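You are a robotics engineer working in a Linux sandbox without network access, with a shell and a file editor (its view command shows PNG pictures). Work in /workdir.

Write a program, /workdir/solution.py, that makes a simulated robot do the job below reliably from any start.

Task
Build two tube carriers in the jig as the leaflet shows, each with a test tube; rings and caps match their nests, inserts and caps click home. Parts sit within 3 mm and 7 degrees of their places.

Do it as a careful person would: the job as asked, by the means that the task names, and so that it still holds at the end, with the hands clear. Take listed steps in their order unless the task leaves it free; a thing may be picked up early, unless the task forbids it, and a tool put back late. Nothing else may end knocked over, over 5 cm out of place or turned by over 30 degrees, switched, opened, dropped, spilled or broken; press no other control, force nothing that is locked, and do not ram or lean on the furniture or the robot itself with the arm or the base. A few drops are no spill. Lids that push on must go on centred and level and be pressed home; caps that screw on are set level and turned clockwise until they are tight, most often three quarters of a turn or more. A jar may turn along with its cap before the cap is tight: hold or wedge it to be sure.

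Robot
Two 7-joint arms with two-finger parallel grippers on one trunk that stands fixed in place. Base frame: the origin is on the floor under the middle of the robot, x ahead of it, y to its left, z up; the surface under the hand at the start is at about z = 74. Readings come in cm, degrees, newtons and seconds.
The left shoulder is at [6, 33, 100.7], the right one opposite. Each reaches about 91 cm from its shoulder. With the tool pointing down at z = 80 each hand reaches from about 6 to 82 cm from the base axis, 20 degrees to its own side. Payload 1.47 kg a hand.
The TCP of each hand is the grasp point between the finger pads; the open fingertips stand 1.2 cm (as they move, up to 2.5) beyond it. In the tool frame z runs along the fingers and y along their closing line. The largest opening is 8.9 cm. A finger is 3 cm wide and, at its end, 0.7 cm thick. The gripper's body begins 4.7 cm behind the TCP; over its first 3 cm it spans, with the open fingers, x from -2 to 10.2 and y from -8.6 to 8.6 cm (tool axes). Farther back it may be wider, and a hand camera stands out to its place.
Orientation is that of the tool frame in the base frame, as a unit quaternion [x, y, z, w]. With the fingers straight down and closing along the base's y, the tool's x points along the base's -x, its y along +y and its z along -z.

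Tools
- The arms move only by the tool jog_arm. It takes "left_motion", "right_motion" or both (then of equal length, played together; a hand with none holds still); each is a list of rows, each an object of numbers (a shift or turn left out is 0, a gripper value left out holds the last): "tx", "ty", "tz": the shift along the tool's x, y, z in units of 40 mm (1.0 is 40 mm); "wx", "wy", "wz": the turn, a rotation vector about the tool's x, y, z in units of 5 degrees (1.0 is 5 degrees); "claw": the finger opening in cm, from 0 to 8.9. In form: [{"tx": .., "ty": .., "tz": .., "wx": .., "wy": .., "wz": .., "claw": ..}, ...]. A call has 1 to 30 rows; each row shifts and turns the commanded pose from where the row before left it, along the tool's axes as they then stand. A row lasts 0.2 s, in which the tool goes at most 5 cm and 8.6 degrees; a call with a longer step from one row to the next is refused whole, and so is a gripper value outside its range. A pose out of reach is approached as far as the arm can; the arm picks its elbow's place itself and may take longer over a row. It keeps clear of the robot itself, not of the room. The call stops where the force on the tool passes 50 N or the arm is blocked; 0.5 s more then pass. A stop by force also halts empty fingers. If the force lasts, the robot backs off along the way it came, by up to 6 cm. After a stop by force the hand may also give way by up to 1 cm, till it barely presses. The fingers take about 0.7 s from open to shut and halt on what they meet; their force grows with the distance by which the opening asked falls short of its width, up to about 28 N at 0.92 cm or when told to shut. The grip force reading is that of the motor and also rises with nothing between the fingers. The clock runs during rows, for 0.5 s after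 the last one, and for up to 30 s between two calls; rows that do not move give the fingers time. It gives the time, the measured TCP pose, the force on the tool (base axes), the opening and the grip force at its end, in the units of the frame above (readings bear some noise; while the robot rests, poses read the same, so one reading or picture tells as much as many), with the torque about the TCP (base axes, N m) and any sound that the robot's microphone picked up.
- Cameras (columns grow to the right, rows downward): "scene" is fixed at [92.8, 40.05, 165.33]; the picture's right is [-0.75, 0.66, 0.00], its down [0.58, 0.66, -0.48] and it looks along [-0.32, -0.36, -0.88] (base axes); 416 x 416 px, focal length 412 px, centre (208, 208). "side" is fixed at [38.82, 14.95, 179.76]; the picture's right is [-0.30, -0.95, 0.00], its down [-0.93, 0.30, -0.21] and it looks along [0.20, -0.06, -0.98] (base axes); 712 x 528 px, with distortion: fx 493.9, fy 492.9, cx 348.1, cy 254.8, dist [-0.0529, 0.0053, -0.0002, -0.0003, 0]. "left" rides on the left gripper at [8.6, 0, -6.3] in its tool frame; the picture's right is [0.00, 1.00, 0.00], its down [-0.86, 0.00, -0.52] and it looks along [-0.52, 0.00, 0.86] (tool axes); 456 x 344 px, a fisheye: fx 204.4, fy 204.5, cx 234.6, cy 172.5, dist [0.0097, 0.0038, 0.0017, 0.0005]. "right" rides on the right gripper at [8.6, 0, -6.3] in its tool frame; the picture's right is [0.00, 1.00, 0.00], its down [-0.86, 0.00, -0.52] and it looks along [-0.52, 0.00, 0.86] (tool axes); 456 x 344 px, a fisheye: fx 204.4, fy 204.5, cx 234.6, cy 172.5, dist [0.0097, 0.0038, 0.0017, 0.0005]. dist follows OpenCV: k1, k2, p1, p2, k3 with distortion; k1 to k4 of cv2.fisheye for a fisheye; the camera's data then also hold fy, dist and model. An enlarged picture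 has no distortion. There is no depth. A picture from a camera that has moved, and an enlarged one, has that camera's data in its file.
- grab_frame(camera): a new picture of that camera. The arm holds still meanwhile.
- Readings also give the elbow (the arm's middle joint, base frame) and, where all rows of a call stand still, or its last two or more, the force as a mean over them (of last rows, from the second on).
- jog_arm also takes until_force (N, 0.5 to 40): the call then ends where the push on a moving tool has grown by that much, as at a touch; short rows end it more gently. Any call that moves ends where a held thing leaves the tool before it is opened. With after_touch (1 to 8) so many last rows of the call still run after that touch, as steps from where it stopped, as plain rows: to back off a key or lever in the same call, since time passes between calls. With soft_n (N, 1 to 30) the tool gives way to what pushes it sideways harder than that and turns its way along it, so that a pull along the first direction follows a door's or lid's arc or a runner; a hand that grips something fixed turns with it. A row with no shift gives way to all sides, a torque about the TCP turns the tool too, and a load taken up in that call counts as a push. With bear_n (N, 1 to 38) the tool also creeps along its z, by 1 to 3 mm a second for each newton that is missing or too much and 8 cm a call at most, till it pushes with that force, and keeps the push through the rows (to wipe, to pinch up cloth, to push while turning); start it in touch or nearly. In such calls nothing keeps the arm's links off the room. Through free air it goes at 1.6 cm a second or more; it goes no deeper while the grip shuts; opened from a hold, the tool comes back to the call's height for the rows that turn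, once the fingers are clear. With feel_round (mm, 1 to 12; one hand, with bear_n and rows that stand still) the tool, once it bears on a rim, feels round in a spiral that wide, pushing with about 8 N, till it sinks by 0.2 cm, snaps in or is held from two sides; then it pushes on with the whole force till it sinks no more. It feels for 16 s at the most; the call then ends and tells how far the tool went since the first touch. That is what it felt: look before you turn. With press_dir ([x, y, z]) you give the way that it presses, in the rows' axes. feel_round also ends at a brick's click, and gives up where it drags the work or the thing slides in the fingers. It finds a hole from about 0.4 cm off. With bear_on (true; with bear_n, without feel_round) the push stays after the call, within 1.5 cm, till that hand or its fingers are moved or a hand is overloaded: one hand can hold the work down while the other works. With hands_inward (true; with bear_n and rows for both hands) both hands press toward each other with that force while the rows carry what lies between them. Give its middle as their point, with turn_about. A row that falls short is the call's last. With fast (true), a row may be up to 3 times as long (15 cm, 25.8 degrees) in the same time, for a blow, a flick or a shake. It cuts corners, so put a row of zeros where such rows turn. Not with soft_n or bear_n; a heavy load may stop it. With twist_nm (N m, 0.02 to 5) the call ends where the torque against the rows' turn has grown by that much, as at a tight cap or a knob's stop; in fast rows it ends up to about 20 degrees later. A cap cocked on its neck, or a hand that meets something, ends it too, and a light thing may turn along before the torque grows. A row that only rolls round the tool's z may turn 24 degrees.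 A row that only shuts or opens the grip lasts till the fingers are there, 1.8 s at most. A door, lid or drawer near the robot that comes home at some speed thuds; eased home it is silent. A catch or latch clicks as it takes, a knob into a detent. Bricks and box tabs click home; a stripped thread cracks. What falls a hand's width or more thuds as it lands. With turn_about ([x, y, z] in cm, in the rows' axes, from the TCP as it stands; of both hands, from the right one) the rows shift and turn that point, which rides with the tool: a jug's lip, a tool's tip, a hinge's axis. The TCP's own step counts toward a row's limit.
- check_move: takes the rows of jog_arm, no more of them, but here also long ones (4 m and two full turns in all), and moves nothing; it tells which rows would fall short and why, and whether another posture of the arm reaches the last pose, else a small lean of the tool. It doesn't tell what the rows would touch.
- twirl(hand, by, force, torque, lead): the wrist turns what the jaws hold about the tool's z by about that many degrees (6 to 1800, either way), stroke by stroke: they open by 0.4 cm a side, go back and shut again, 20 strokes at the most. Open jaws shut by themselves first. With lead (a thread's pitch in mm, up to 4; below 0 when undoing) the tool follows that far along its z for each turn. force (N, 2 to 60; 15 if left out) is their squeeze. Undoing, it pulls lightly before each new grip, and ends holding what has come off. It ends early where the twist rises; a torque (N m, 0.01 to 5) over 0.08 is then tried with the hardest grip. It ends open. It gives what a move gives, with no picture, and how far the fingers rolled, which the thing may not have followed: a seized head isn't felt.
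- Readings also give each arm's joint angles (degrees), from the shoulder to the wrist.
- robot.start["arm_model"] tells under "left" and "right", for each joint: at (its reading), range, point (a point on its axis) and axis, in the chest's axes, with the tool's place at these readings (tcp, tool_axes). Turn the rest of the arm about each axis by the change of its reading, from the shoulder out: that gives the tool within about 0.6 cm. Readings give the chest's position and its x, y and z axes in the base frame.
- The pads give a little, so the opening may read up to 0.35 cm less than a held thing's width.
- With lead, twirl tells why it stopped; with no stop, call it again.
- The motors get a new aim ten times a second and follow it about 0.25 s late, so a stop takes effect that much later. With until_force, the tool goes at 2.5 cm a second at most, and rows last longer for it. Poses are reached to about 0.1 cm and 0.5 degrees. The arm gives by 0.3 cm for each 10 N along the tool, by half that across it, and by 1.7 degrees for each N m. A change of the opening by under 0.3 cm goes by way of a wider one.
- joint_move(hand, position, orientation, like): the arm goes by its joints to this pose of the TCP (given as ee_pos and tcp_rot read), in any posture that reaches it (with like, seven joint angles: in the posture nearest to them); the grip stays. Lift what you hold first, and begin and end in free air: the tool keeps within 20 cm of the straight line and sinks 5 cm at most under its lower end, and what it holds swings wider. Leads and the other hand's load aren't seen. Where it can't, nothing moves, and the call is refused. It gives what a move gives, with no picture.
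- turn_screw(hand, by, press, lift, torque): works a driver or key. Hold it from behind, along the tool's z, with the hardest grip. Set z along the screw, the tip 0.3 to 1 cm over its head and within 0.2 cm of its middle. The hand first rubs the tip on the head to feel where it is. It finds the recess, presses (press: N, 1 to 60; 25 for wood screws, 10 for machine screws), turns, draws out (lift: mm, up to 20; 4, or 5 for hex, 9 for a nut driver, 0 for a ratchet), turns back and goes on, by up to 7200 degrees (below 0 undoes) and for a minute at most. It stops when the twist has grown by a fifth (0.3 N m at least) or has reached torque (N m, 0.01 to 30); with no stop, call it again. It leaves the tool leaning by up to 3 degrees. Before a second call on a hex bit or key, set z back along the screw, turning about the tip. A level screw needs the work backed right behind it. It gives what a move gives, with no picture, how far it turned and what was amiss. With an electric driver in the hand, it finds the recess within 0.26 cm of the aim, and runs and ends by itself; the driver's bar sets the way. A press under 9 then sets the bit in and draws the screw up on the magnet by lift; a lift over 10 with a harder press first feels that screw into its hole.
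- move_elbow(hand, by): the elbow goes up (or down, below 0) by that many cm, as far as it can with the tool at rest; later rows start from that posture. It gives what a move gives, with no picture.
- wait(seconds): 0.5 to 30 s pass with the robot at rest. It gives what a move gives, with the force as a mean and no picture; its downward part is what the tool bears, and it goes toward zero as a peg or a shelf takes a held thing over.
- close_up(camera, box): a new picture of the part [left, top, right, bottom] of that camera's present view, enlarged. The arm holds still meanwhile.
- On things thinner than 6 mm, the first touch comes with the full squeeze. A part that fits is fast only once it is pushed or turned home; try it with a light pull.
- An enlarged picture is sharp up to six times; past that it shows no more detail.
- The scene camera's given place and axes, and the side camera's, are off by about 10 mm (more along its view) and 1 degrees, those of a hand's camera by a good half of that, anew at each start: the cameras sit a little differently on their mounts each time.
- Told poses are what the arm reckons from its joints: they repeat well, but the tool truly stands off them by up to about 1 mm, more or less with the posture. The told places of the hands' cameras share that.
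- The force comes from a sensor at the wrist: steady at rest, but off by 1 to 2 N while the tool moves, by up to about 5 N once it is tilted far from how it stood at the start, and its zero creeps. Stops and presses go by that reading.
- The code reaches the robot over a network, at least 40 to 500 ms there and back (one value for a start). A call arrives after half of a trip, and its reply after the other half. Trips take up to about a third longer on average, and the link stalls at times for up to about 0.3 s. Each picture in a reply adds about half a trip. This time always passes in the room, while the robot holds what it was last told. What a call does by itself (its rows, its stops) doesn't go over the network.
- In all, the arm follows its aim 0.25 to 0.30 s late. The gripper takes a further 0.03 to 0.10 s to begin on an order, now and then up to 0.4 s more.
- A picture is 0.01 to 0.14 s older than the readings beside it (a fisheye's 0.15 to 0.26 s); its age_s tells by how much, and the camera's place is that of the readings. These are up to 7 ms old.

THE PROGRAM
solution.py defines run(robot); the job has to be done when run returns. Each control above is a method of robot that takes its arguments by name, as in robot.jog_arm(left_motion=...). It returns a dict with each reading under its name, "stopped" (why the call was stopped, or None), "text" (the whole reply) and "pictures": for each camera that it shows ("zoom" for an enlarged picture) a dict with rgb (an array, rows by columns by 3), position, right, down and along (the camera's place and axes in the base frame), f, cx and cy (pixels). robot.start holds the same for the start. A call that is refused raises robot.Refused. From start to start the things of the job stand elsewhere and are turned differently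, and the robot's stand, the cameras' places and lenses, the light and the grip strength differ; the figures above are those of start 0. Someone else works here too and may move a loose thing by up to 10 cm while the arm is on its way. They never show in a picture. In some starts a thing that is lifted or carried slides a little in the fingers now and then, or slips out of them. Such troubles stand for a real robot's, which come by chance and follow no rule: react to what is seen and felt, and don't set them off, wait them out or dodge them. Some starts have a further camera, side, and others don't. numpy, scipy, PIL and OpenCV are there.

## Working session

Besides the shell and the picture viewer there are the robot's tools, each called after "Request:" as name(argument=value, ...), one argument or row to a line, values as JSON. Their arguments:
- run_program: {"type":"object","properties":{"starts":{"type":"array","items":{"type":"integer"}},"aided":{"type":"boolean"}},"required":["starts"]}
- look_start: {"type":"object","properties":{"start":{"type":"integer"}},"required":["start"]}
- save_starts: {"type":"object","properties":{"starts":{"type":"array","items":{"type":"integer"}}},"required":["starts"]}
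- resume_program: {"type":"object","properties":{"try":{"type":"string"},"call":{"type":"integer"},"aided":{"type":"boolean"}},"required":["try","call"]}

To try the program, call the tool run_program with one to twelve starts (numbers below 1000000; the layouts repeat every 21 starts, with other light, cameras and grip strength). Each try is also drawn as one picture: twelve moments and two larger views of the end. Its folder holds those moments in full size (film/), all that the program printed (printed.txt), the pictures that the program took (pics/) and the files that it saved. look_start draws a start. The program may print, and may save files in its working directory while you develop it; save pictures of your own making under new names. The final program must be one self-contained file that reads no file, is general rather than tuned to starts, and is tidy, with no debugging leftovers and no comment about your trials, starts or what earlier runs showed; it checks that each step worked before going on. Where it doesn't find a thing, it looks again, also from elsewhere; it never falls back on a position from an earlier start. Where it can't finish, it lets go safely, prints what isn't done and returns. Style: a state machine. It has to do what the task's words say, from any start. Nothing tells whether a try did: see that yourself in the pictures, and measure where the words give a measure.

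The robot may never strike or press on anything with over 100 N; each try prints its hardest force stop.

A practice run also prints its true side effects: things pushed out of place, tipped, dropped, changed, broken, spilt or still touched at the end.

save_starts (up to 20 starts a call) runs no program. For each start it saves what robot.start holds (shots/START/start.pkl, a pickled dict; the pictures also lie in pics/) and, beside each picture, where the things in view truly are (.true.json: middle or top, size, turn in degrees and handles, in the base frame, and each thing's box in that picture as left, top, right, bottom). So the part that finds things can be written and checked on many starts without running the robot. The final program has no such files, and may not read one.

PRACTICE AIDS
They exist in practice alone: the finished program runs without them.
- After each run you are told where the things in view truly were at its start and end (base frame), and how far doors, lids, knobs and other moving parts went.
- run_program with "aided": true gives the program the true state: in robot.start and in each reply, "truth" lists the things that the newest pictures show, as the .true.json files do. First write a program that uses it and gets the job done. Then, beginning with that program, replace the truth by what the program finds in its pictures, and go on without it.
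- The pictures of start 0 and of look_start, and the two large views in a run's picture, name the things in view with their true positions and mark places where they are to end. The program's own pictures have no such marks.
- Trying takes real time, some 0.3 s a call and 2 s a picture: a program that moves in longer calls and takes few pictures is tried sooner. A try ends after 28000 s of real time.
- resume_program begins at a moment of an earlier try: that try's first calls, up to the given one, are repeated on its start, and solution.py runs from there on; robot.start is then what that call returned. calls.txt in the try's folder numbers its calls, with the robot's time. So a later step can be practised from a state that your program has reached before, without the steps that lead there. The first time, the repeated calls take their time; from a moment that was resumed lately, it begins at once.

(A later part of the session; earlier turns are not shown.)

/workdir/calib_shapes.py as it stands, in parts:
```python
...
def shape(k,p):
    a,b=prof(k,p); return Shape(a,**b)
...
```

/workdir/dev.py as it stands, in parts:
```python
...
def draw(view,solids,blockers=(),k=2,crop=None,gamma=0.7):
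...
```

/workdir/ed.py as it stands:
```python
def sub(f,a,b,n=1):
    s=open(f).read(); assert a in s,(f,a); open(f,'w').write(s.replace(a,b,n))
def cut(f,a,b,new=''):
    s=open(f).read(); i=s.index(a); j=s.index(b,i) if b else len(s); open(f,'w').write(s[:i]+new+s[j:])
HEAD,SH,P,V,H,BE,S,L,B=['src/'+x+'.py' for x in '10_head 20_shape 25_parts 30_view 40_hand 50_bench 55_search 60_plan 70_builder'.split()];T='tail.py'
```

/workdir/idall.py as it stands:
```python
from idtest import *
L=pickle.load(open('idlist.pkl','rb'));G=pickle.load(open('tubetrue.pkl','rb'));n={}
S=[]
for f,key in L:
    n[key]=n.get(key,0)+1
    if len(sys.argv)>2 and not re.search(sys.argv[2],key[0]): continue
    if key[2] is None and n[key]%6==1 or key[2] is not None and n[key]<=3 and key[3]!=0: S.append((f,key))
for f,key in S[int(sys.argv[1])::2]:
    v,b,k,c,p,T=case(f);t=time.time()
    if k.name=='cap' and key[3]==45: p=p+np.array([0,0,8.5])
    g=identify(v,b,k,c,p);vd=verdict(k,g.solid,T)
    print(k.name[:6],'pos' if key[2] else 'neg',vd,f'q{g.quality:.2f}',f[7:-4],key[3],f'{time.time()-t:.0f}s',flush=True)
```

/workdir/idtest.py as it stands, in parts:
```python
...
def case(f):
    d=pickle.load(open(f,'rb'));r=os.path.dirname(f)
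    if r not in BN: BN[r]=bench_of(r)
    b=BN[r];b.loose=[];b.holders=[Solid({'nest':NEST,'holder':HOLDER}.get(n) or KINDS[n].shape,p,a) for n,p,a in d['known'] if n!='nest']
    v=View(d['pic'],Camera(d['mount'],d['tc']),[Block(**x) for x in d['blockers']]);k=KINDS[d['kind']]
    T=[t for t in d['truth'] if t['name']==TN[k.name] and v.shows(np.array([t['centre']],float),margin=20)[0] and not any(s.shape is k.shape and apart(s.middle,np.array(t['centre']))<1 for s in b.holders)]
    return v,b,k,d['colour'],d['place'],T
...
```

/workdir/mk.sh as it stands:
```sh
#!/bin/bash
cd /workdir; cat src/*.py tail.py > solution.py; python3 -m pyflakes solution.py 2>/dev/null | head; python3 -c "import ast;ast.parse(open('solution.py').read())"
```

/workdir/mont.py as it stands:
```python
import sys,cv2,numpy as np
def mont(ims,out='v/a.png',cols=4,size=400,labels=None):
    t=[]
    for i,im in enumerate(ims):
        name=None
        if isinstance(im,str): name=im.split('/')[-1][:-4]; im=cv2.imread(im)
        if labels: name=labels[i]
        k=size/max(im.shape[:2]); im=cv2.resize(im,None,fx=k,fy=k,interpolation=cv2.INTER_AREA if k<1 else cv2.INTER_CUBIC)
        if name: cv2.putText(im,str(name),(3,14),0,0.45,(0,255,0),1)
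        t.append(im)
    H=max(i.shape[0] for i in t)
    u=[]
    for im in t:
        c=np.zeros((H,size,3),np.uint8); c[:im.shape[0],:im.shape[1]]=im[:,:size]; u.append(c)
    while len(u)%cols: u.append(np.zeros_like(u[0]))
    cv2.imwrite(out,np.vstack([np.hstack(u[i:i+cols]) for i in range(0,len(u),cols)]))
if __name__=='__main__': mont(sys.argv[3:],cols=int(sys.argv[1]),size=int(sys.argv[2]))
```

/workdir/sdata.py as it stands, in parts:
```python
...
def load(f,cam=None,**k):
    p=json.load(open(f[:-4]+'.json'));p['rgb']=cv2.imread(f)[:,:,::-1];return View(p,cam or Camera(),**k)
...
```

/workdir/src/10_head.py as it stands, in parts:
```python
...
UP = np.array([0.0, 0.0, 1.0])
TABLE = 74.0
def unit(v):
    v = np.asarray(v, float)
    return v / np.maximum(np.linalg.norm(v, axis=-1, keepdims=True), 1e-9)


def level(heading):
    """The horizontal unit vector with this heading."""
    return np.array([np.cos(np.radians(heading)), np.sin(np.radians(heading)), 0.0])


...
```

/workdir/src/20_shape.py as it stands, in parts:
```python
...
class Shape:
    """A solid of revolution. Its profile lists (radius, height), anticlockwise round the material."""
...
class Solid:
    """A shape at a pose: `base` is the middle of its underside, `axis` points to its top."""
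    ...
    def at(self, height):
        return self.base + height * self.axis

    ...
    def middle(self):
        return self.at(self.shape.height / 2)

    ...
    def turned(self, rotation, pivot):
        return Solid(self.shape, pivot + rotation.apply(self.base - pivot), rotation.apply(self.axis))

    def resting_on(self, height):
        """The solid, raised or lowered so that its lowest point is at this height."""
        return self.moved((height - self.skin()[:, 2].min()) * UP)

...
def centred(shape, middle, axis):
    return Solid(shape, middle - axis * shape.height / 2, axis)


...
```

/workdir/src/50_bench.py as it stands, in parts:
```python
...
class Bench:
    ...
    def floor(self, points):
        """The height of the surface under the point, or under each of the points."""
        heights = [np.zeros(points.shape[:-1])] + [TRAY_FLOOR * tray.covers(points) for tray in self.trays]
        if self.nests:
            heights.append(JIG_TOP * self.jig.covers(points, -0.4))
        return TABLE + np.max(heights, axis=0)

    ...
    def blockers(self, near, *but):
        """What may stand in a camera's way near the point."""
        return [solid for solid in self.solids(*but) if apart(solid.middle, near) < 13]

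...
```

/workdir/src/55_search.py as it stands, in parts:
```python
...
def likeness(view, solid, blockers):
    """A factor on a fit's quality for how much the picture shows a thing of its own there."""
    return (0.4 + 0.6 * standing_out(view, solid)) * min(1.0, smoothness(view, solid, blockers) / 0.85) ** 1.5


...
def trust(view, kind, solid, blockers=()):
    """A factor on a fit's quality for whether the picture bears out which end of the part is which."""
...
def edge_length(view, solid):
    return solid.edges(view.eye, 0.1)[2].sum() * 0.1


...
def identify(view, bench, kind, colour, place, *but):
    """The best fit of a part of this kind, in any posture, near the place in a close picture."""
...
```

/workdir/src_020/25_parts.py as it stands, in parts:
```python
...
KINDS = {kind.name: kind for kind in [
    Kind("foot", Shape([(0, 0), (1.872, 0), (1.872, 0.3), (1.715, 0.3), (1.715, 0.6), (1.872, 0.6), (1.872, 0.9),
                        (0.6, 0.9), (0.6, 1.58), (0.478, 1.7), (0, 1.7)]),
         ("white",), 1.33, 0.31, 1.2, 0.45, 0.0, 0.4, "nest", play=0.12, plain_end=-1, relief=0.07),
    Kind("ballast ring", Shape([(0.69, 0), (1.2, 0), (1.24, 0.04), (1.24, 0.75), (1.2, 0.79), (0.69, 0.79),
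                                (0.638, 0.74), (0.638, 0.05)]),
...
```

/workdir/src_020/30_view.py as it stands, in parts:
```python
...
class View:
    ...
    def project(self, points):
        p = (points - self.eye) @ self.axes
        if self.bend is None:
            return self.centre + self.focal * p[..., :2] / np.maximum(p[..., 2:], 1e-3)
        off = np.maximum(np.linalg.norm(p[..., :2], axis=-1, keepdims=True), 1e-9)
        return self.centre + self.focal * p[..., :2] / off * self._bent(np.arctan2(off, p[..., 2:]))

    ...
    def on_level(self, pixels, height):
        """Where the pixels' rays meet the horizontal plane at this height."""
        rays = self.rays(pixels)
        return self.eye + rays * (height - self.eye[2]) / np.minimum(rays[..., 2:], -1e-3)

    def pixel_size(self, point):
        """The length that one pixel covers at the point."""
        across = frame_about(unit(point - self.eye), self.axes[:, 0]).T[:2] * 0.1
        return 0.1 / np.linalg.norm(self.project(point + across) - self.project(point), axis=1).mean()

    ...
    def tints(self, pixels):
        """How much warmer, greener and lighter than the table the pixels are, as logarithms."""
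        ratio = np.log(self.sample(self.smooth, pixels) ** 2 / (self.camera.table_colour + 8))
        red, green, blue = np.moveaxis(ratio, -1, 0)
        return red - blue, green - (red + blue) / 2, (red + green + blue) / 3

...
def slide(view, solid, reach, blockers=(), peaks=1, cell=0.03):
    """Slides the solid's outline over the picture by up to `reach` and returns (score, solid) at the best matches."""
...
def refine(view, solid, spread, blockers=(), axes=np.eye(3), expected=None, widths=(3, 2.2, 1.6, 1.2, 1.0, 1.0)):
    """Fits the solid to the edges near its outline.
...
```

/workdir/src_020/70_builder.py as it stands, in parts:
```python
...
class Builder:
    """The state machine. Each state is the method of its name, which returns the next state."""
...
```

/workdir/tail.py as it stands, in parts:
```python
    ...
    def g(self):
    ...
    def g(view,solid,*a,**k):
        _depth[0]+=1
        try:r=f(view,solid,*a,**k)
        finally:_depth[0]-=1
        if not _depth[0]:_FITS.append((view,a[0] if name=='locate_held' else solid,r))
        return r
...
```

```bash
cd /workdir && python3 e2.py && ./mk.sh && cat > tt3.py <<'E'
from idtest import *
G=pickle.load(open('tubetrue.pkl','rb'));ims=[];lab=[]
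FF=['019_start4/o032','019_start4/o033','019_start2/o050','018_start48/o048','019_start4/o038','018_start10/o064','019_start2/o077','018_start10/o094','018_start10/o101','018_start10/o175']
for f in FF[int(sys.argv[1])::2]:
    f='runs/'+f+'.pkl';v,b,k,c,p,T=case(f);bl=b.blockers(p);g=identify(v,b,k,c,p)
    def d(s):
        x=refine(v,s,[.1,.1,.1,1,1,1],bl);return f'{np.round(s.middle,1)} {np.round(s.axis,2)} raw{x.quality:.2f} v{x.in_view:.1f} lik{likeness(v,s,bl):.2f} tr{trust(v,k,s,bl):.2f} len{edge_length(v,s):.0f}'
    print(f[7:-4],'place',np.round(p,1),'found',d(g.solid),'\n    true',d(Solid(k.shape,*G[f])) if f in G else '')
    cv2.imwrite(f'v/t_{f[7:-4].replace("/","_")}.png',draw(v,[g.solid],bl,1))
E
rm -f v/t_*; (python3 tt3.py 0 > o0.txt 2>&1 & python3 tt3.py 1 > o1.txt 2>&1; wait); cat o0.txt o1.txt; python3 mont.py 5 340 v/t_*
```

```text
9_start4/o032 place [61.7  1.  75. ] found [61.1  2.8 76.3] [-0.02  1.    0.  ] raw0.43 v1.0 lik0.81 tr1.25 len23 
    true [60.6 -2.9 76.2] [-0.93 -0.38  0.  ] raw0.69 v0.9 lik0.95 tr1.25 len23
9_start2/o050 place [46.1 -5.9 74.6] found [46.7 -5.4 75.3] [-0.7  -0.69 -0.17] raw0.45 v1.0 lik0.99 tr1.25 len22 
    true [47.4 -4.7 74.6] [-0.73 -0.69  0.  ] raw0.65 v1.0 lik1.00 tr1.25 len23
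9_start4/o038 place [44.1 -4.2 74.6] found [44.8 -3.7 75.3] [-0.68 -0.71 -0.19] raw0.55 v1.0 lik0.94 tr1.25 len23 
    true [45.3 -2.9 74.7] [-0.66 -0.75 -0.  ] raw0.72 v0.9 lik1.00 tr1.25 len23
9_start2/o077 place [59.5 -0.  76.7] found [62.8  1.7 77.9] [-0.39  0.76  0.52] raw0.42 v1.0 lik0.93 tr1.25 len24 
    true [57.6 -1.  79.4] [0.22 0.2  0.95] raw0.74 v0.8 lik1.00 tr1.00 len23
8_start10/o101 place [82.9  1.4 77.8] found [83.8  1.2 81.8] [-0. -0. -1.] raw0.39 v1.0 lik1.00 tr0.50 len22 
    true 
9_start4/o033 place [59.  -3.5 76.3] found [61.  -1.  78.3] [ 0.36 -0.93  0.01] raw0.56 v0.5 lik0.90 tr0.90 len23 
    true [60.6 -2.8 76.2] [-0.93 -0.37  0.  ] raw0.71 v1.0 lik0.98 tr1.25 len23
8_start48/o048 place [ 64.4 -34.6  78.1] found [ 62.5 -38.2  76. ] [ 0.2   0.97 -0.16] raw0.52 v0.9 lik0.97 tr1.25 len24 
    true [ 62.1 -37.8  75.2] [0.39 0.9  0.2 ] raw0.74 v1.0 lik1.00 tr1.25 len23
8_start10/o064 place [ 62.8 -12.   76.7] found [ 63.8 -11.3  80.3] [-0. -0. -1.] raw0.34 v0.5 lik1.00 tr1.25 len23 
    true [ 65.3 -14.7  76.2] [0.17 0.98 0.04] raw0.59 v0.9 lik0.95 tr1.25 len23
8_start10/o094 place [83.1 -2.4 77.8] found [85.9 -0.4 83.7] [-0.24 -0.11  0.96] raw0.54 v1.0 lik1.00 tr1.00 len21 
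    true 
8_start10/o175 place [ 59.1 -15.7  77.8] found [ 60.7 -13.9  79.3] [ 0.26 -0.59  0.76] raw0.40 v1.0 lik1.00 tr1.25 len22 
    true 
```

View /workdir/v/a.png

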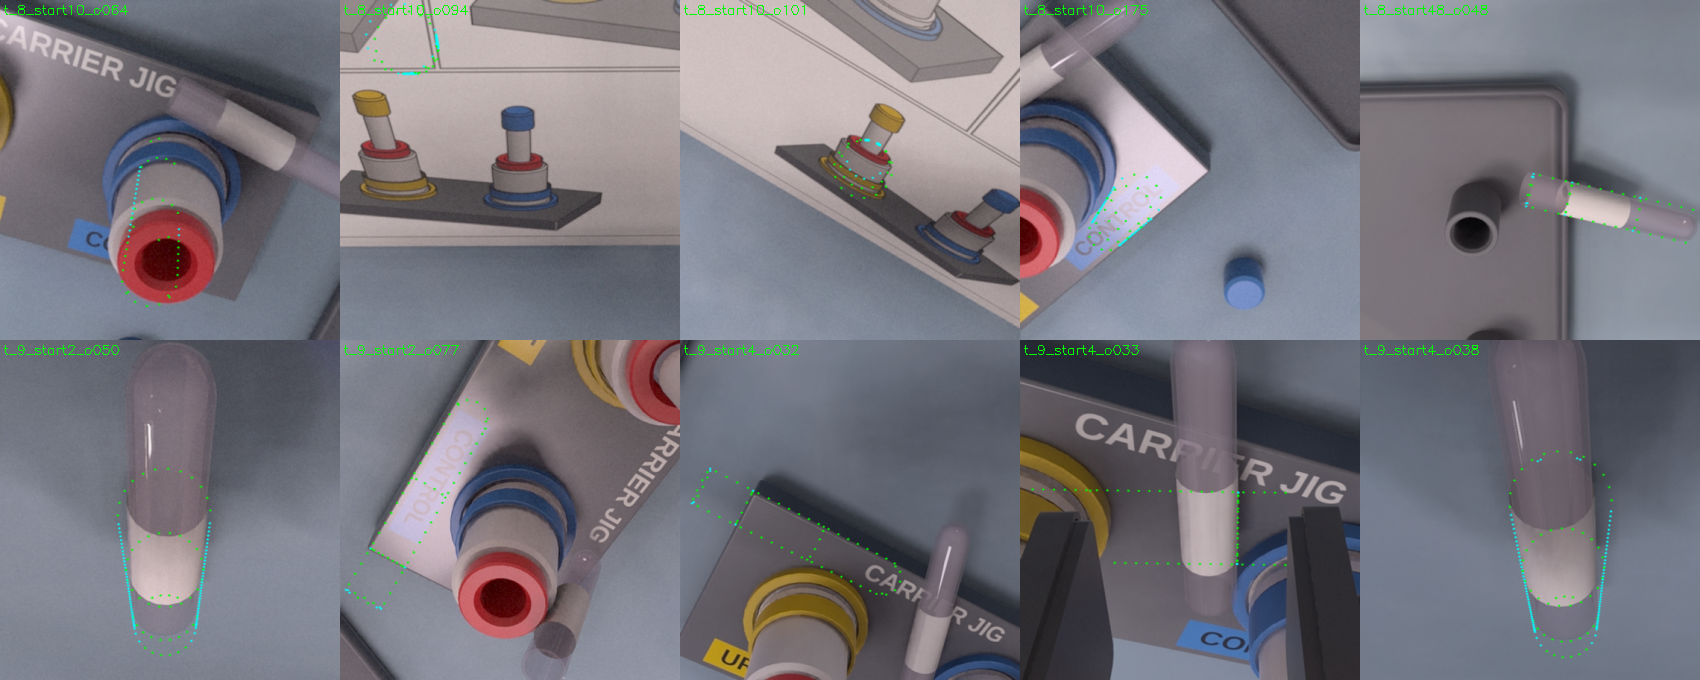

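```bash
cd /workdir
cat > tt4.py <<'E'
from idtest import *
G=pickle.load(open('tubetrue.pkl','rb'));k=KINDS['tube']
LABEL=Shape([(0,0),(.638,0),(.638,2.637),(0,2.637)])
def contrast(v,s):
    side=unit(np.cross(s.axis,v.eye-s.middle));P=np.array([s.at(h) for h in np.linspace(.5,2.1,5)])
    t=lambda P:v.tints(v.project(P))[2]
    ins=np.median(t(np.vstack([P,P+.3*side,P-.3*side])));return ins
for f in list(G)[int(sys.argv[1])::2]:
    if 'start10' in f and f[-7:-4] not in('059','064'): continue
    v,b,k,c,p,T=case(f);tr=Solid(k.shape,*G[f]);core=tr.at(4.66);out=[]
    for shape,top,step in((k.shape,181,18),(LABEL,91,18)):
        t0=time.time();floor=b.floor(p);heights=np.arange(max(floor-.6*(floor>TABLE+1),p[2]-3.5),p[2]+2.5,1.4);gs=[]
        axes=[np.cos(l)*UP+np.sin(l)*level(h) for l in np.radians(np.arange(0,top,step)) for h in np.linspace(0,360,int(342/step*np.sin(l))+1,endpoint=False)]
        for ax,h in itertools.product(axes,heights):
            s=centred(shape,p,ax).resting_on(h);s=centred(shape,v.on_level(v.project(p),s.middle[2]),ax);w=np.sqrt(edge_length(v,s))
            for sc,g in slide(v,s,4.0,peaks=2,cell=.08):
                g=g.turned(Rotation.from_rotvec(np.cross(unit(s.middle-v.eye),unit(g.middle-v.eye))),g.middle);gs.append((sc*w,sc,g))
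        gs.sort(key=lambda x:-x[0])
        ok=[i for i,(_,_,g) in enumerate(gs) if np.linalg.norm(v.project(g.at(shape.core))-v.project(core))*v.pixel_size(core)<.4 and abs(g.axis@tr.axis)>.93]
        out.append(f'rank {ok[:2]} sc {gs[ok[0]][1] if ok else 0:.2f}/{gs[0][1]:.2f} {time.time()-t0:.0f}s')
    print(f[7:-4],f'off {np.linalg.norm(v.project(p)-v.project(core))*v.pixel_size(core):.1f} exact {slide(v,tr,.3,cell=.08)[0][0]:.2f}',' | '.join(out),flush=True)
E
(python3 tt4.py 0 > o0.txt 2>&1 & python3 tt4.py 1 > o1.txt 2>&1; wait); cat o0.txt o1.txt
```

```text
8_start10/o059 off 1.4 exact 0.39 rank [89, 172] sc 0.33/0.58 6s | rank [86, 87] sc 0.49/0.74 2s
8_start10/o064 off 3.1 exact 0.36 rank [60, 98] sc 0.29/0.52 4s | rank [15, 16] sc 0.52/0.67 1s
8_start48/o051 off 0.9 exact 0.54 rank [0, 4] sc 0.49/0.49 3s | rank [0, 1] sc 0.69/0.69 1s
9_start14/o050 off 1.0 exact 0.46 rank [1, 44] sc 0.47/0.55 3s | rank [0, 1] sc 0.58/0.58 1s
9_start2/o044 off 1.2 exact 0.49 rank [0, 1] sc 0.41/0.41 3s | rank [1, 2] sc 0.64/0.69 1s
9_start2/o050 off 0.4 exact 0.46 rank [4, 50] sc 0.32/0.37 3s | rank [5, 6] sc 0.39/0.43 1s
9_start2/o060 off 0.9 exact 0.31 rank [27, 160] sc 0.30/0.37 3s | rank [1, 2] sc 0.38/0.45 1s
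9_start2/o077 off 3.1 exact 0.49 rank [131, 196] sc 0.27/0.61 3s | rank [81, 100] sc 0.45/0.70 1s
9_start4/o033 off 0.6 exact 0.33 rank [4, 80] sc 0.33/0.37 2s | rank [0, 2] sc 0.45/0.45 1s
9_start5/o041 off 0.9 exact 0.34 rank [6, 8] sc 0.27/0.31 3s | rank [13, 14] sc 0.33/0.43 1s
8_start48/o048 off 2.5 exact 0.50 rank [91, 153] sc 0.35/0.59 6s | rank [39, 83] sc 0.54/0.80 1s
8_start48/o056 off 0.9 exact 0.44 rank [0, 6] sc 0.37/0.37 3s | rank [1, 2] sc 0.46/0.47 1s
9_start14/o051 off 1.0 exact 0.36 rank [0, 26] sc 0.30/0.30 3s | rank [1, 2] sc 0.37/0.44 1s
9_start2/o048 off 0.8 exact 0.41 rank [45, 126] sc 0.33/0.44 3s | rank [1, 2] sc 0.54/0.60 1s
9_start2/o055 off 0.9 exact 0.39 rank [0, 1] sc 0.38/0.38 3s | rank [0, 1] sc 0.49/0.49 1s
9_start2/o066 off 3.3 exact 0.30 rank [] sc 0.00/0.57 3s | rank [] sc 0.00/0.71 1s
9_start4/o032 off 4.7 exact 0.43 rank [0, 259] sc 0.33/0.33 3s | rank [3, 6] sc 0.45/0.61 1s
9_start4/o038 off 0.4 exact 0.44 rank [35, 62] sc 0.28/0.55 3s | rank [5, 6] sc 0.36/0.41 1s
9_start5/o042 off 0.9 exact 0.46 rank [7, 40] sc 0.32/0.38 2s | rank [0, 1] sc 0.59/0.59 1s
```

```bash
cd /workdir; ls; wc -l src/*.py; cat mk.sh; cat ed.py
```

```text
bt.py
cal.py
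calib2.pkl
calib2.py
calib3.py
calib_shapes.py
dev.py
e.py
e1.py
e2.py
e3.py
e4.py
e5.py
e6.py
e7.py
e8.py
ed.py
exp_drag.py
idall.py
idlist.pkl
idlist.py
idtest.py
iksim.py
lg.py
lib0.py
mk.sh
mont.py
o0.txt
o1.txt
pics
plantest.py
pt2.py
pt3.py
runs
sdata.py
shots
sl.py
solution.py
src
src_016
src_020
start0
sv.py
t.py
t1.py
t2.py
t3.py
t4.py
t5.py
t6.py
t7.py
t8.py
tail.py
tool_list.py
truth.py
tt.py
tt2.py
tt3.py
tt4.py
tube0.pkl
tube1.pkl
tubetrue.pkl
v
    61 src/10_head.py
   183 src/20_shape.py
    67 src/25_parts.py
   210 src/30_view.py
   283 src/40_hand.py
   142 src/50_bench.py
   343 src/55_search.py
   266 src/60_plan.py
   491 src/70_builder.py
  2046 total
#!/bin/bash
cd /workdir; cat src/*.py tail.py > solution.py; python3 -m pyflakes solution.py 2>/dev/null | head; python3 -c "import ast;ast.parse(open('solution.py').read())"
def sub(f,a,b,n=1):
    s=open(f).read(); assert a in s,(f,a); open(f,'w').write(s.replace(a,b,n))
def cut(f,a,b,new=''):
    s=open(f).read(); i=s.index(a); j=s.index(b,i) if b else len(s); open(f,'w').write(s[:i]+new+s[j:])
HEAD,SH,P,V,H,BE,S,L,B=['src/'+x+'.py' for x in '10_head 20_shape 25_parts 30_view 40_hand 50_bench 55_search 60_plan 70_builder'.split()];T='tail.py'
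```

```bash
cd /workdir; cat src/10_head.py src/20_shape.py src/25_parts.py
```

```text
"""Builds two tube carriers in the jig.

Every part is a solid of revolution, so its pose is a point (the middle of its underside) and an axis.
The hand cameras find the parts by fitting such models to the edges in their pictures.
A state machine then fetches the parts in the leaflet's order, seats each one and checks it.
Lengths are in cm, forces in N and angles in degrees.
"""
import itertools
import re
from collections import Counter
from contextlib import suppress
from dataclasses import dataclass, field
from enum import Enum, auto

import cv2
import numpy as np
from scipy.optimize import least_squares
from scipy.spatial import cKDTree
from scipy.spatial.distance import cdist
from scipy.spatial.transform import Rotation

UP = np.array([0.0, 0.0, 1.0])
TABLE = 74.0


def unit(v):
    v = np.asarray(v, float)
    return v / np.maximum(np.linalg.norm(v, axis=-1, keepdims=True), 1e-9)


def level(heading):
    """The horizontal unit vector with this heading."""
    return np.array([np.cos(np.radians(heading)), np.sin(np.radians(heading)), 0.0])


def heading_of(v):
    return np.degrees(np.arctan2(v[1], v[0]))


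def angle_between(a, b):
    return np.degrees(np.arccos(np.clip(unit(a) @ unit(b), -1, 1)))


def apart(a, b):
    """The horizontal distance between two points."""
    return float(np.hypot(*(a - b)[:2]))


def wrap(angle):
    return (angle + 180) % 360 - 180


def frame_about(axis, toward):
    """Columns x, y, z with z along the axis and x as near to `toward` as it can be."""
    x = toward - axis * (toward @ axis)
    if np.linalg.norm(x) < 1e-6:
        x = np.cross(axis, [0.6, 0.8, 0.1])
    x = unit(x)
    return np.column_stack([x, np.cross(axis, x), axis])


# ---------------------------------------------------------------- shapes

def circle(radius, height, spacing):
    turn = np.linspace(0, 2 * np.pi, max(6, int(2 * np.pi * radius / spacing)), endpoint=False)
    return np.column_stack([radius * np.cos(turn), radius * np.sin(turn), np.full(len(turn), height)])


class Shape:
    """A solid of revolution. Its profile lists (radius, height), anticlockwise round the material."""

    CELL = 0.01

    def __init__(self, profile, opaque=None, round_end=0.0):
        self.profile = np.array(profile, float)
        self.radius, self.height = self.profile.max(0)
        self.round_end = round_end
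        self.clear = opaque is not None
        self.opaque = np.array(opaque if self.clear else profile, float)
        section = np.zeros((int(self.height / self.CELL) + 9, int(self.radius / self.CELL) + 9), np.uint8)
        cv2.fillPoly(section, [np.round(self.opaque / self.CELL).astype(np.int32) + [0, 4]], 1)
        section[:4] = 0
        self.section = cv2.erode(section, np.ones((4, 4), np.uint8), borderType=cv2.BORDER_REPLICATE) > 0
        self.core = (np.nonzero(self.section)[0].mean() - 4) * self.CELL
        self.skin = np.vstack([circle(r, z, 0.3) for a, b in zip(self.profile, np.roll(self.profile, -1, 0))
                               if b[1] >= a[1] for r, z in np.linspace(a, b, int(np.linalg.norm(b - a) / 0.4) + 2)])

    def width_at(self, height):
        return 2 * np.hypot(*self.skin[abs(self.skin[:, 2] - height) < 0.3, :2].T).max()

    def hides(self, points, eye):
        """Which lines from the points to the eye pass through the material (all in the shape's frame)."""
        way = unit(eye - points)
        middle = np.array([0, 0, self.height / 2])
        reach = np.hypot(self.radius, self.height / 2)
        nearest = ((middle - points) * way).sum(1)
        steps = np.maximum(nearest - reach, 0.03)[:, None] + np.arange(0, 2 * reach, 0.05)
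        x, y, z = (points[:, None, k] + steps * way[:, None, k] for k in range(3))
        rows = np.clip((z / self.CELL + 4.5).astype(int), 0, self.section.shape[0] - 1)
        columns = np.minimum((np.hypot(x, y) / self.CELL + 0.5).astype(int), self.section.shape[1] - 1)
        return self.section[rows, columns].any(1)

    def edges(self, eye, spacing):
        """Points, tangents and weights of the edges seen from the eye, which lies in the x-z plane."""
        a, b = self.profile, np.roll(self.profile, -1, 0)
        normals = unit(np.column_stack([b[:, 1] - a[:, 1], a[:, 0] - b[:, 0]]))
        found = []
        for i, (r, z) in enumerate(a):
            before, after = normals[i - 1], normals[i]
            if r > 0 and z > self.round_end - 1e-6 and (z > self.round_end or not self.round_end):
                count = max(10, int(2 * np.pi * r / spacing))
                turn = (np.arange(count) + 0.5) * 2 * np.pi / count
                c, s = np.cos(turn), np.sin(turn)
                facing = [n[0] * (eye[0] * c - r) + n[1] * (eye[2] - z) > 0 for n in (before, after)]
                outer = before[0] * after[1] - before[1] * after[0] > 0
                weight = np.where(facing[0] != facing[1], 1.0 if outer else 0.0, 0.4 * facing[0])
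                if self.clear:
                    weight = np.full(count, 1.0 if np.isclose(self.opaque[:, 1], z).any() else 0.4)
                found.append(np.column_stack([r * c, r * s, np.full(count, z), -s, c, 0 * c, weight]))
            length = np.linalg.norm(b[i] - a[i])
            if after[0] > 0.5 and length > 0.25 and eye[0] > 1e-3:
                c = (r - after[1] * (eye[2] - z) / after[0]) / eye[0]
                if abs(c) < 0.98:
                    count = max(1, int(length / spacing))
                    along = a[i] + np.outer((np.arange(count) + 0.5) / count, b[i] - a[i])
                    slope = unit(b[i] - a[i])
                    for s in (np.sqrt(1 - c * c), -np.sqrt(1 - c * c)):
                        rest = np.tile([slope[0] * c, slope[0] * s, slope[1], 1.0], (count, 1))
                        found.append(np.column_stack([along[:, 0] * c, along[:, 0] * s, along[:, 1], rest]))
        if self.round_end:
            found.append(self._round_outline(eye, spacing))
        found = np.vstack(found)
        found = found[found[:, 6] > 0]
        found = found[~self.hides(found[:, :3], eye)]
        return found[:, :3], found[:, 3:6], found[:, 6]

    def _round_outline(self, eye, spacing):
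        r = self.round_end
        middle = np.array([0, 0, r])
        x, y, z = frame_about(unit(eye - middle), UP).T
        sine = r / np.linalg.norm(eye - middle)
        turn = np.arange(0, 2 * np.pi, min(spacing / r, 0.6))[:, None]
        points = middle + r * (sine * z + np.sqrt(1 - sine ** 2) * (np.cos(turn) * x + np.sin(turn) * y))
        outline = np.column_stack([points, np.cos(turn) * y - np.sin(turn) * x, np.full(len(turn), 0.7)])
        return outline[points[:, 2] < r]

    def faces(self, eye, spacing):
        """Points on the opaque surface that the eye sees."""
        found = []
        for a, b in zip(self.opaque, np.roll(self.opaque, -1, 0)):
            length = np.linalg.norm(b - a)
            if length < 0.08 or max(a[0], b[0]) == 0:
                continue
            normal = np.array([b[1] - a[1], a[0] - b[0]]) / length
            count = max(1, int(length / spacing))
            for r, z in a + np.outer((np.arange(count) + 0.5) / count, b - a):
                points = circle(r, z, spacing)
                outward = points * [normal[0] / r, normal[0] / r, 0] + normal[1] * UP
                found.append(np.column_stack([points, (unit(eye - points) * outward).sum(1)]))
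        found = np.vstack(found)
        found = found[~self.hides(found[:, :3], eye)]
        return found[found[:, 3] >= min(0.25, np.percentile(found[:, 3], 75)), :3]


@dataclass
class Solid:
    """A shape at a pose: `base` is the middle of its underside, `axis` points to its top."""

    shape: Shape
    base: np.ndarray
    axis: np.ndarray = field(default_factory=UP.copy)

    def at(self, height):
        return self.base + height * self.axis

    @property
    def middle(self):
        return self.at(self.shape.height / 2)

    def moved(self, shift):
        return Solid(self.shape, self.base + shift, self.axis)

    def turned(self, rotation, pivot):
        return Solid(self.shape, pivot + rotation.apply(self.base - pivot), rotation.apply(self.axis))

    def resting_on(self, height):
        """The solid, raised or lowered so that its lowest point is at this height."""
        return self.moved((height - self.skin()[:, 2].min()) * UP)

    def skin(self):
        return self.base + self.shape.skin @ frame_about(self.axis, level(0)).T

    def hides(self, points, eye):
        frame = frame_about(self.axis, eye - self.base)
        return self.shape.hides((points - self.base) @ frame, (eye - self.base) @ frame)

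    def edges(self, eye, spacing):
        frame = frame_about(self.axis, eye - self.base)
        points, tangents, weights = self.shape.edges((eye - self.base) @ frame, spacing)
        return self.base + points @ frame.T, tangents @ frame.T, weights

    def faces(self, eye, spacing):
        frame = frame_about(self.axis, eye - self.base)
        return self.base + self.shape.faces((eye - self.base) @ frame, spacing) @ frame.T


def centred(shape, middle, axis):
    return Solid(shape, middle - axis * shape.height / 2, axis)


@dataclass
class Block:
    """A box with the corners `low` and `high` in the frame that `origin` and `axes` give."""

    origin: np.ndarray
    axes: np.ndarray
    low: np.ndarray
    high: np.ndarray

    def hides(self, points, eye):
        start, way = (points - self.origin) @ self.axes, (eye - points) @ self.axes + 1e-9
        one, other = (self.low - start) / way, (self.high - start) / way
        enter, leave = np.minimum(one, other).max(1), np.maximum(one, other).min(1)
        return (enter < leave) & (leave > 0) & (enter < 1)

    def covers(self, points, margin=0.0):
        """Whether a level block lies over or under the point, or each of the points."""
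        places = ((points - self.origin) @ self.axes)[..., :2]
        return ((places > self.low[:2] - margin) & (places < self.high[:2] + margin)).all(-1)

    def top(self, spacing, rim=np.inf):
        """Points on the upper face, up to `rim` from its border."""
        x, y = (np.linspace(a, b, int((b - a) / spacing) + 2) for a, b in zip(self.low[:2], self.high[:2]))
        points = np.array(list(itertools.product(x, y, self.high[2:])))
        inward = np.minimum(points - self.low, self.high - points)[:, :2].min(1)
        return self.origin + points[inward <= rim] @ self.axes.T


def slab(middle, heading, size, height):
    """A level block on the table."""
    half = np.array(size) / 2
    return Block(np.array([*middle[:2], TABLE]), frame_about(UP, level(heading)), np.array([*-half, 0]), np.array([*half, height]))


# ---------------------------------------------------------------- the kit

TRAY_FLOOR, TRAY_RIM, TRAY_SIZE = 0.4, 1.0, (21.0, 19.0)
JIG_TOP, JIG_SIZE, NEST_GAP = 1.7, (16.0, 8.8), 8.0
NEST = Shape([(1.91, 0), (2.345, 0), (2.345, 0.39), (2.012, 0.39), (1.91, 0.275)])
HOLDER = Shape([(0.74, 0), (0.96, 0), (0.96, 2.4), (0.74, 2.4)])
HOLDER_PLACES = ((-6.8, 3.1), (-6.8, -4.4))     # in the frame of the tray that has them
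LEAFLET_LEAN, LEAFLET_LENGTH, LEAFLET_DEPTH = 28.0, 31.0, 19.0


@dataclass(eq=False)
class Kind:
    """One sort of part. Heights count from its underside."""

    name: str
    shape: Shape
    colours: tuple       # the colours that it comes in
    grip: float          # the height at which the pads take it
    depth: float         # how far the fingertips reach below that
    width: float         # its thickness there
    side_grip: float     # the height at which they take it when it lies on its side
    seat: float          # its height over the nest's floor when seated
    entry: float         # how far above the seat it first meets the stack
    guide: str           # the part that it fits onto
    play: float = 0.25   # how far above the seat it may seem to stop when it is home
    clicks: bool = False
    symmetric: bool = False
    wall: float = 0.0    # the thickness of its wall, if it may be taken by that
    sways: bool = False  # whether it has room to lean when it is seated
    plain_end: int = 0   # 1 if only its top is a plain face, -1 if only its underside is
    relief: float = 0.0  # how much darker than its rim the middle of the other end is at the least

    @property
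    def tipping(self):
        """A lean from which it still falls back upright."""
        foot = self.shape.profile[self.shape.profile[:, 1] == 0, 0].max()
        return max(np.degrees(np.arctan2(foot, self.shape.core)) - 8, 0)

    def colour_for(self, nest_colour):
        return nest_colour if nest_colour in self.colours else self.colours[0]


KINDS = {kind.name: kind for kind in [
    Kind("foot", Shape([(0, 0), (1.872, 0), (1.872, 0.3), (1.715, 0.3), (1.715, 0.6), (1.872, 0.6), (1.872, 0.9),
                        (0.6, 0.9), (0.6, 1.58), (0.478, 1.7), (0, 1.7)]),
         ("white",), 1.33, 0.31, 1.2, 0.45, 0.0, 0.4, "nest", play=0.12, plain_end=-1, relief=0.07),
    Kind("ballast ring", Shape([(0.69, 0), (1.2, 0), (1.24, 0.04), (1.24, 0.75), (1.2, 0.79), (0.69, 0.79),
                                (0.638, 0.74), (0.638, 0.05)]),
         ("steel",), 0.45, 0.33, 2.48, 0.4, 0.9, 0.8, "foot", symmetric=True, wall=0.7),
    Kind("body", Shape([(1.384, 0), (1.634, 0), (1.634, 3.43), (1.484, 3.58), (1.055, 3.58), (0.955, 3.433),
                        (0.955, 0.83), (1.279, 0.83), (1.279, 0.154)]),
         ("white",), 2.6, 0.8, 3.2, 2.9, 0.9, 0.8, "ballast ring"),
    Kind("marker ring", Shape([(1.743, 0), (1.835, 0), (1.877, 0.042), (1.877, 1.056), (1.835, 1.098),
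                               (1.743, 1.098), (1.701, 1.056), (1.701, 0.042)]),
         ("yellow", "blue"), 0.6, 0.42, 3.76, 0.55, 0.9, 3.6, "body", symmetric=True),
    Kind("insert", Shape([(0, 0), (0.817, 0), (0.917, 0.147), (0.917, 2.8), (1.334, 2.8), (1.334, 3.43), (1.263, 3.5),
                          (0.855, 3.5), (0.695, 3.265), (0.695, 0.3), (0, 0.3)]),
         ("red",), 3.24, 0.25, 2.65, 3.15, 1.74, 2.75, "body", clicks=True),
    Kind("tube", Shape([(0, 0), (0.45, 0.19), (0.638, 0.638), (0.638, 3.343), (0.638, 5.98), (0.638, 7.5), (0, 7.5)],
                       opaque=[(0.57, 3.343), (0.638, 3.343), (0.638, 5.98), (0.57, 5.98)], round_end=0.638),
         ("white",), 6.75, 0.7, 1.27, 6.7, 2.05, 3.2, "insert", sways=True),
    Kind("cap", Shape([(0.735, 0), (0.846, 0), (0.846, 1.395), (0.705, 1.546), (0, 1.546), (0, 1.42), (0.677, 1.42),
                       (0.677, 0.1)]),
         ("yellow", "blue"), 0.85, 0.55, 1.68, 0.8, 8.45, 1.1, "tube", clicks=True, sways=True, plain_end=1, relief=0.4),
]}
```

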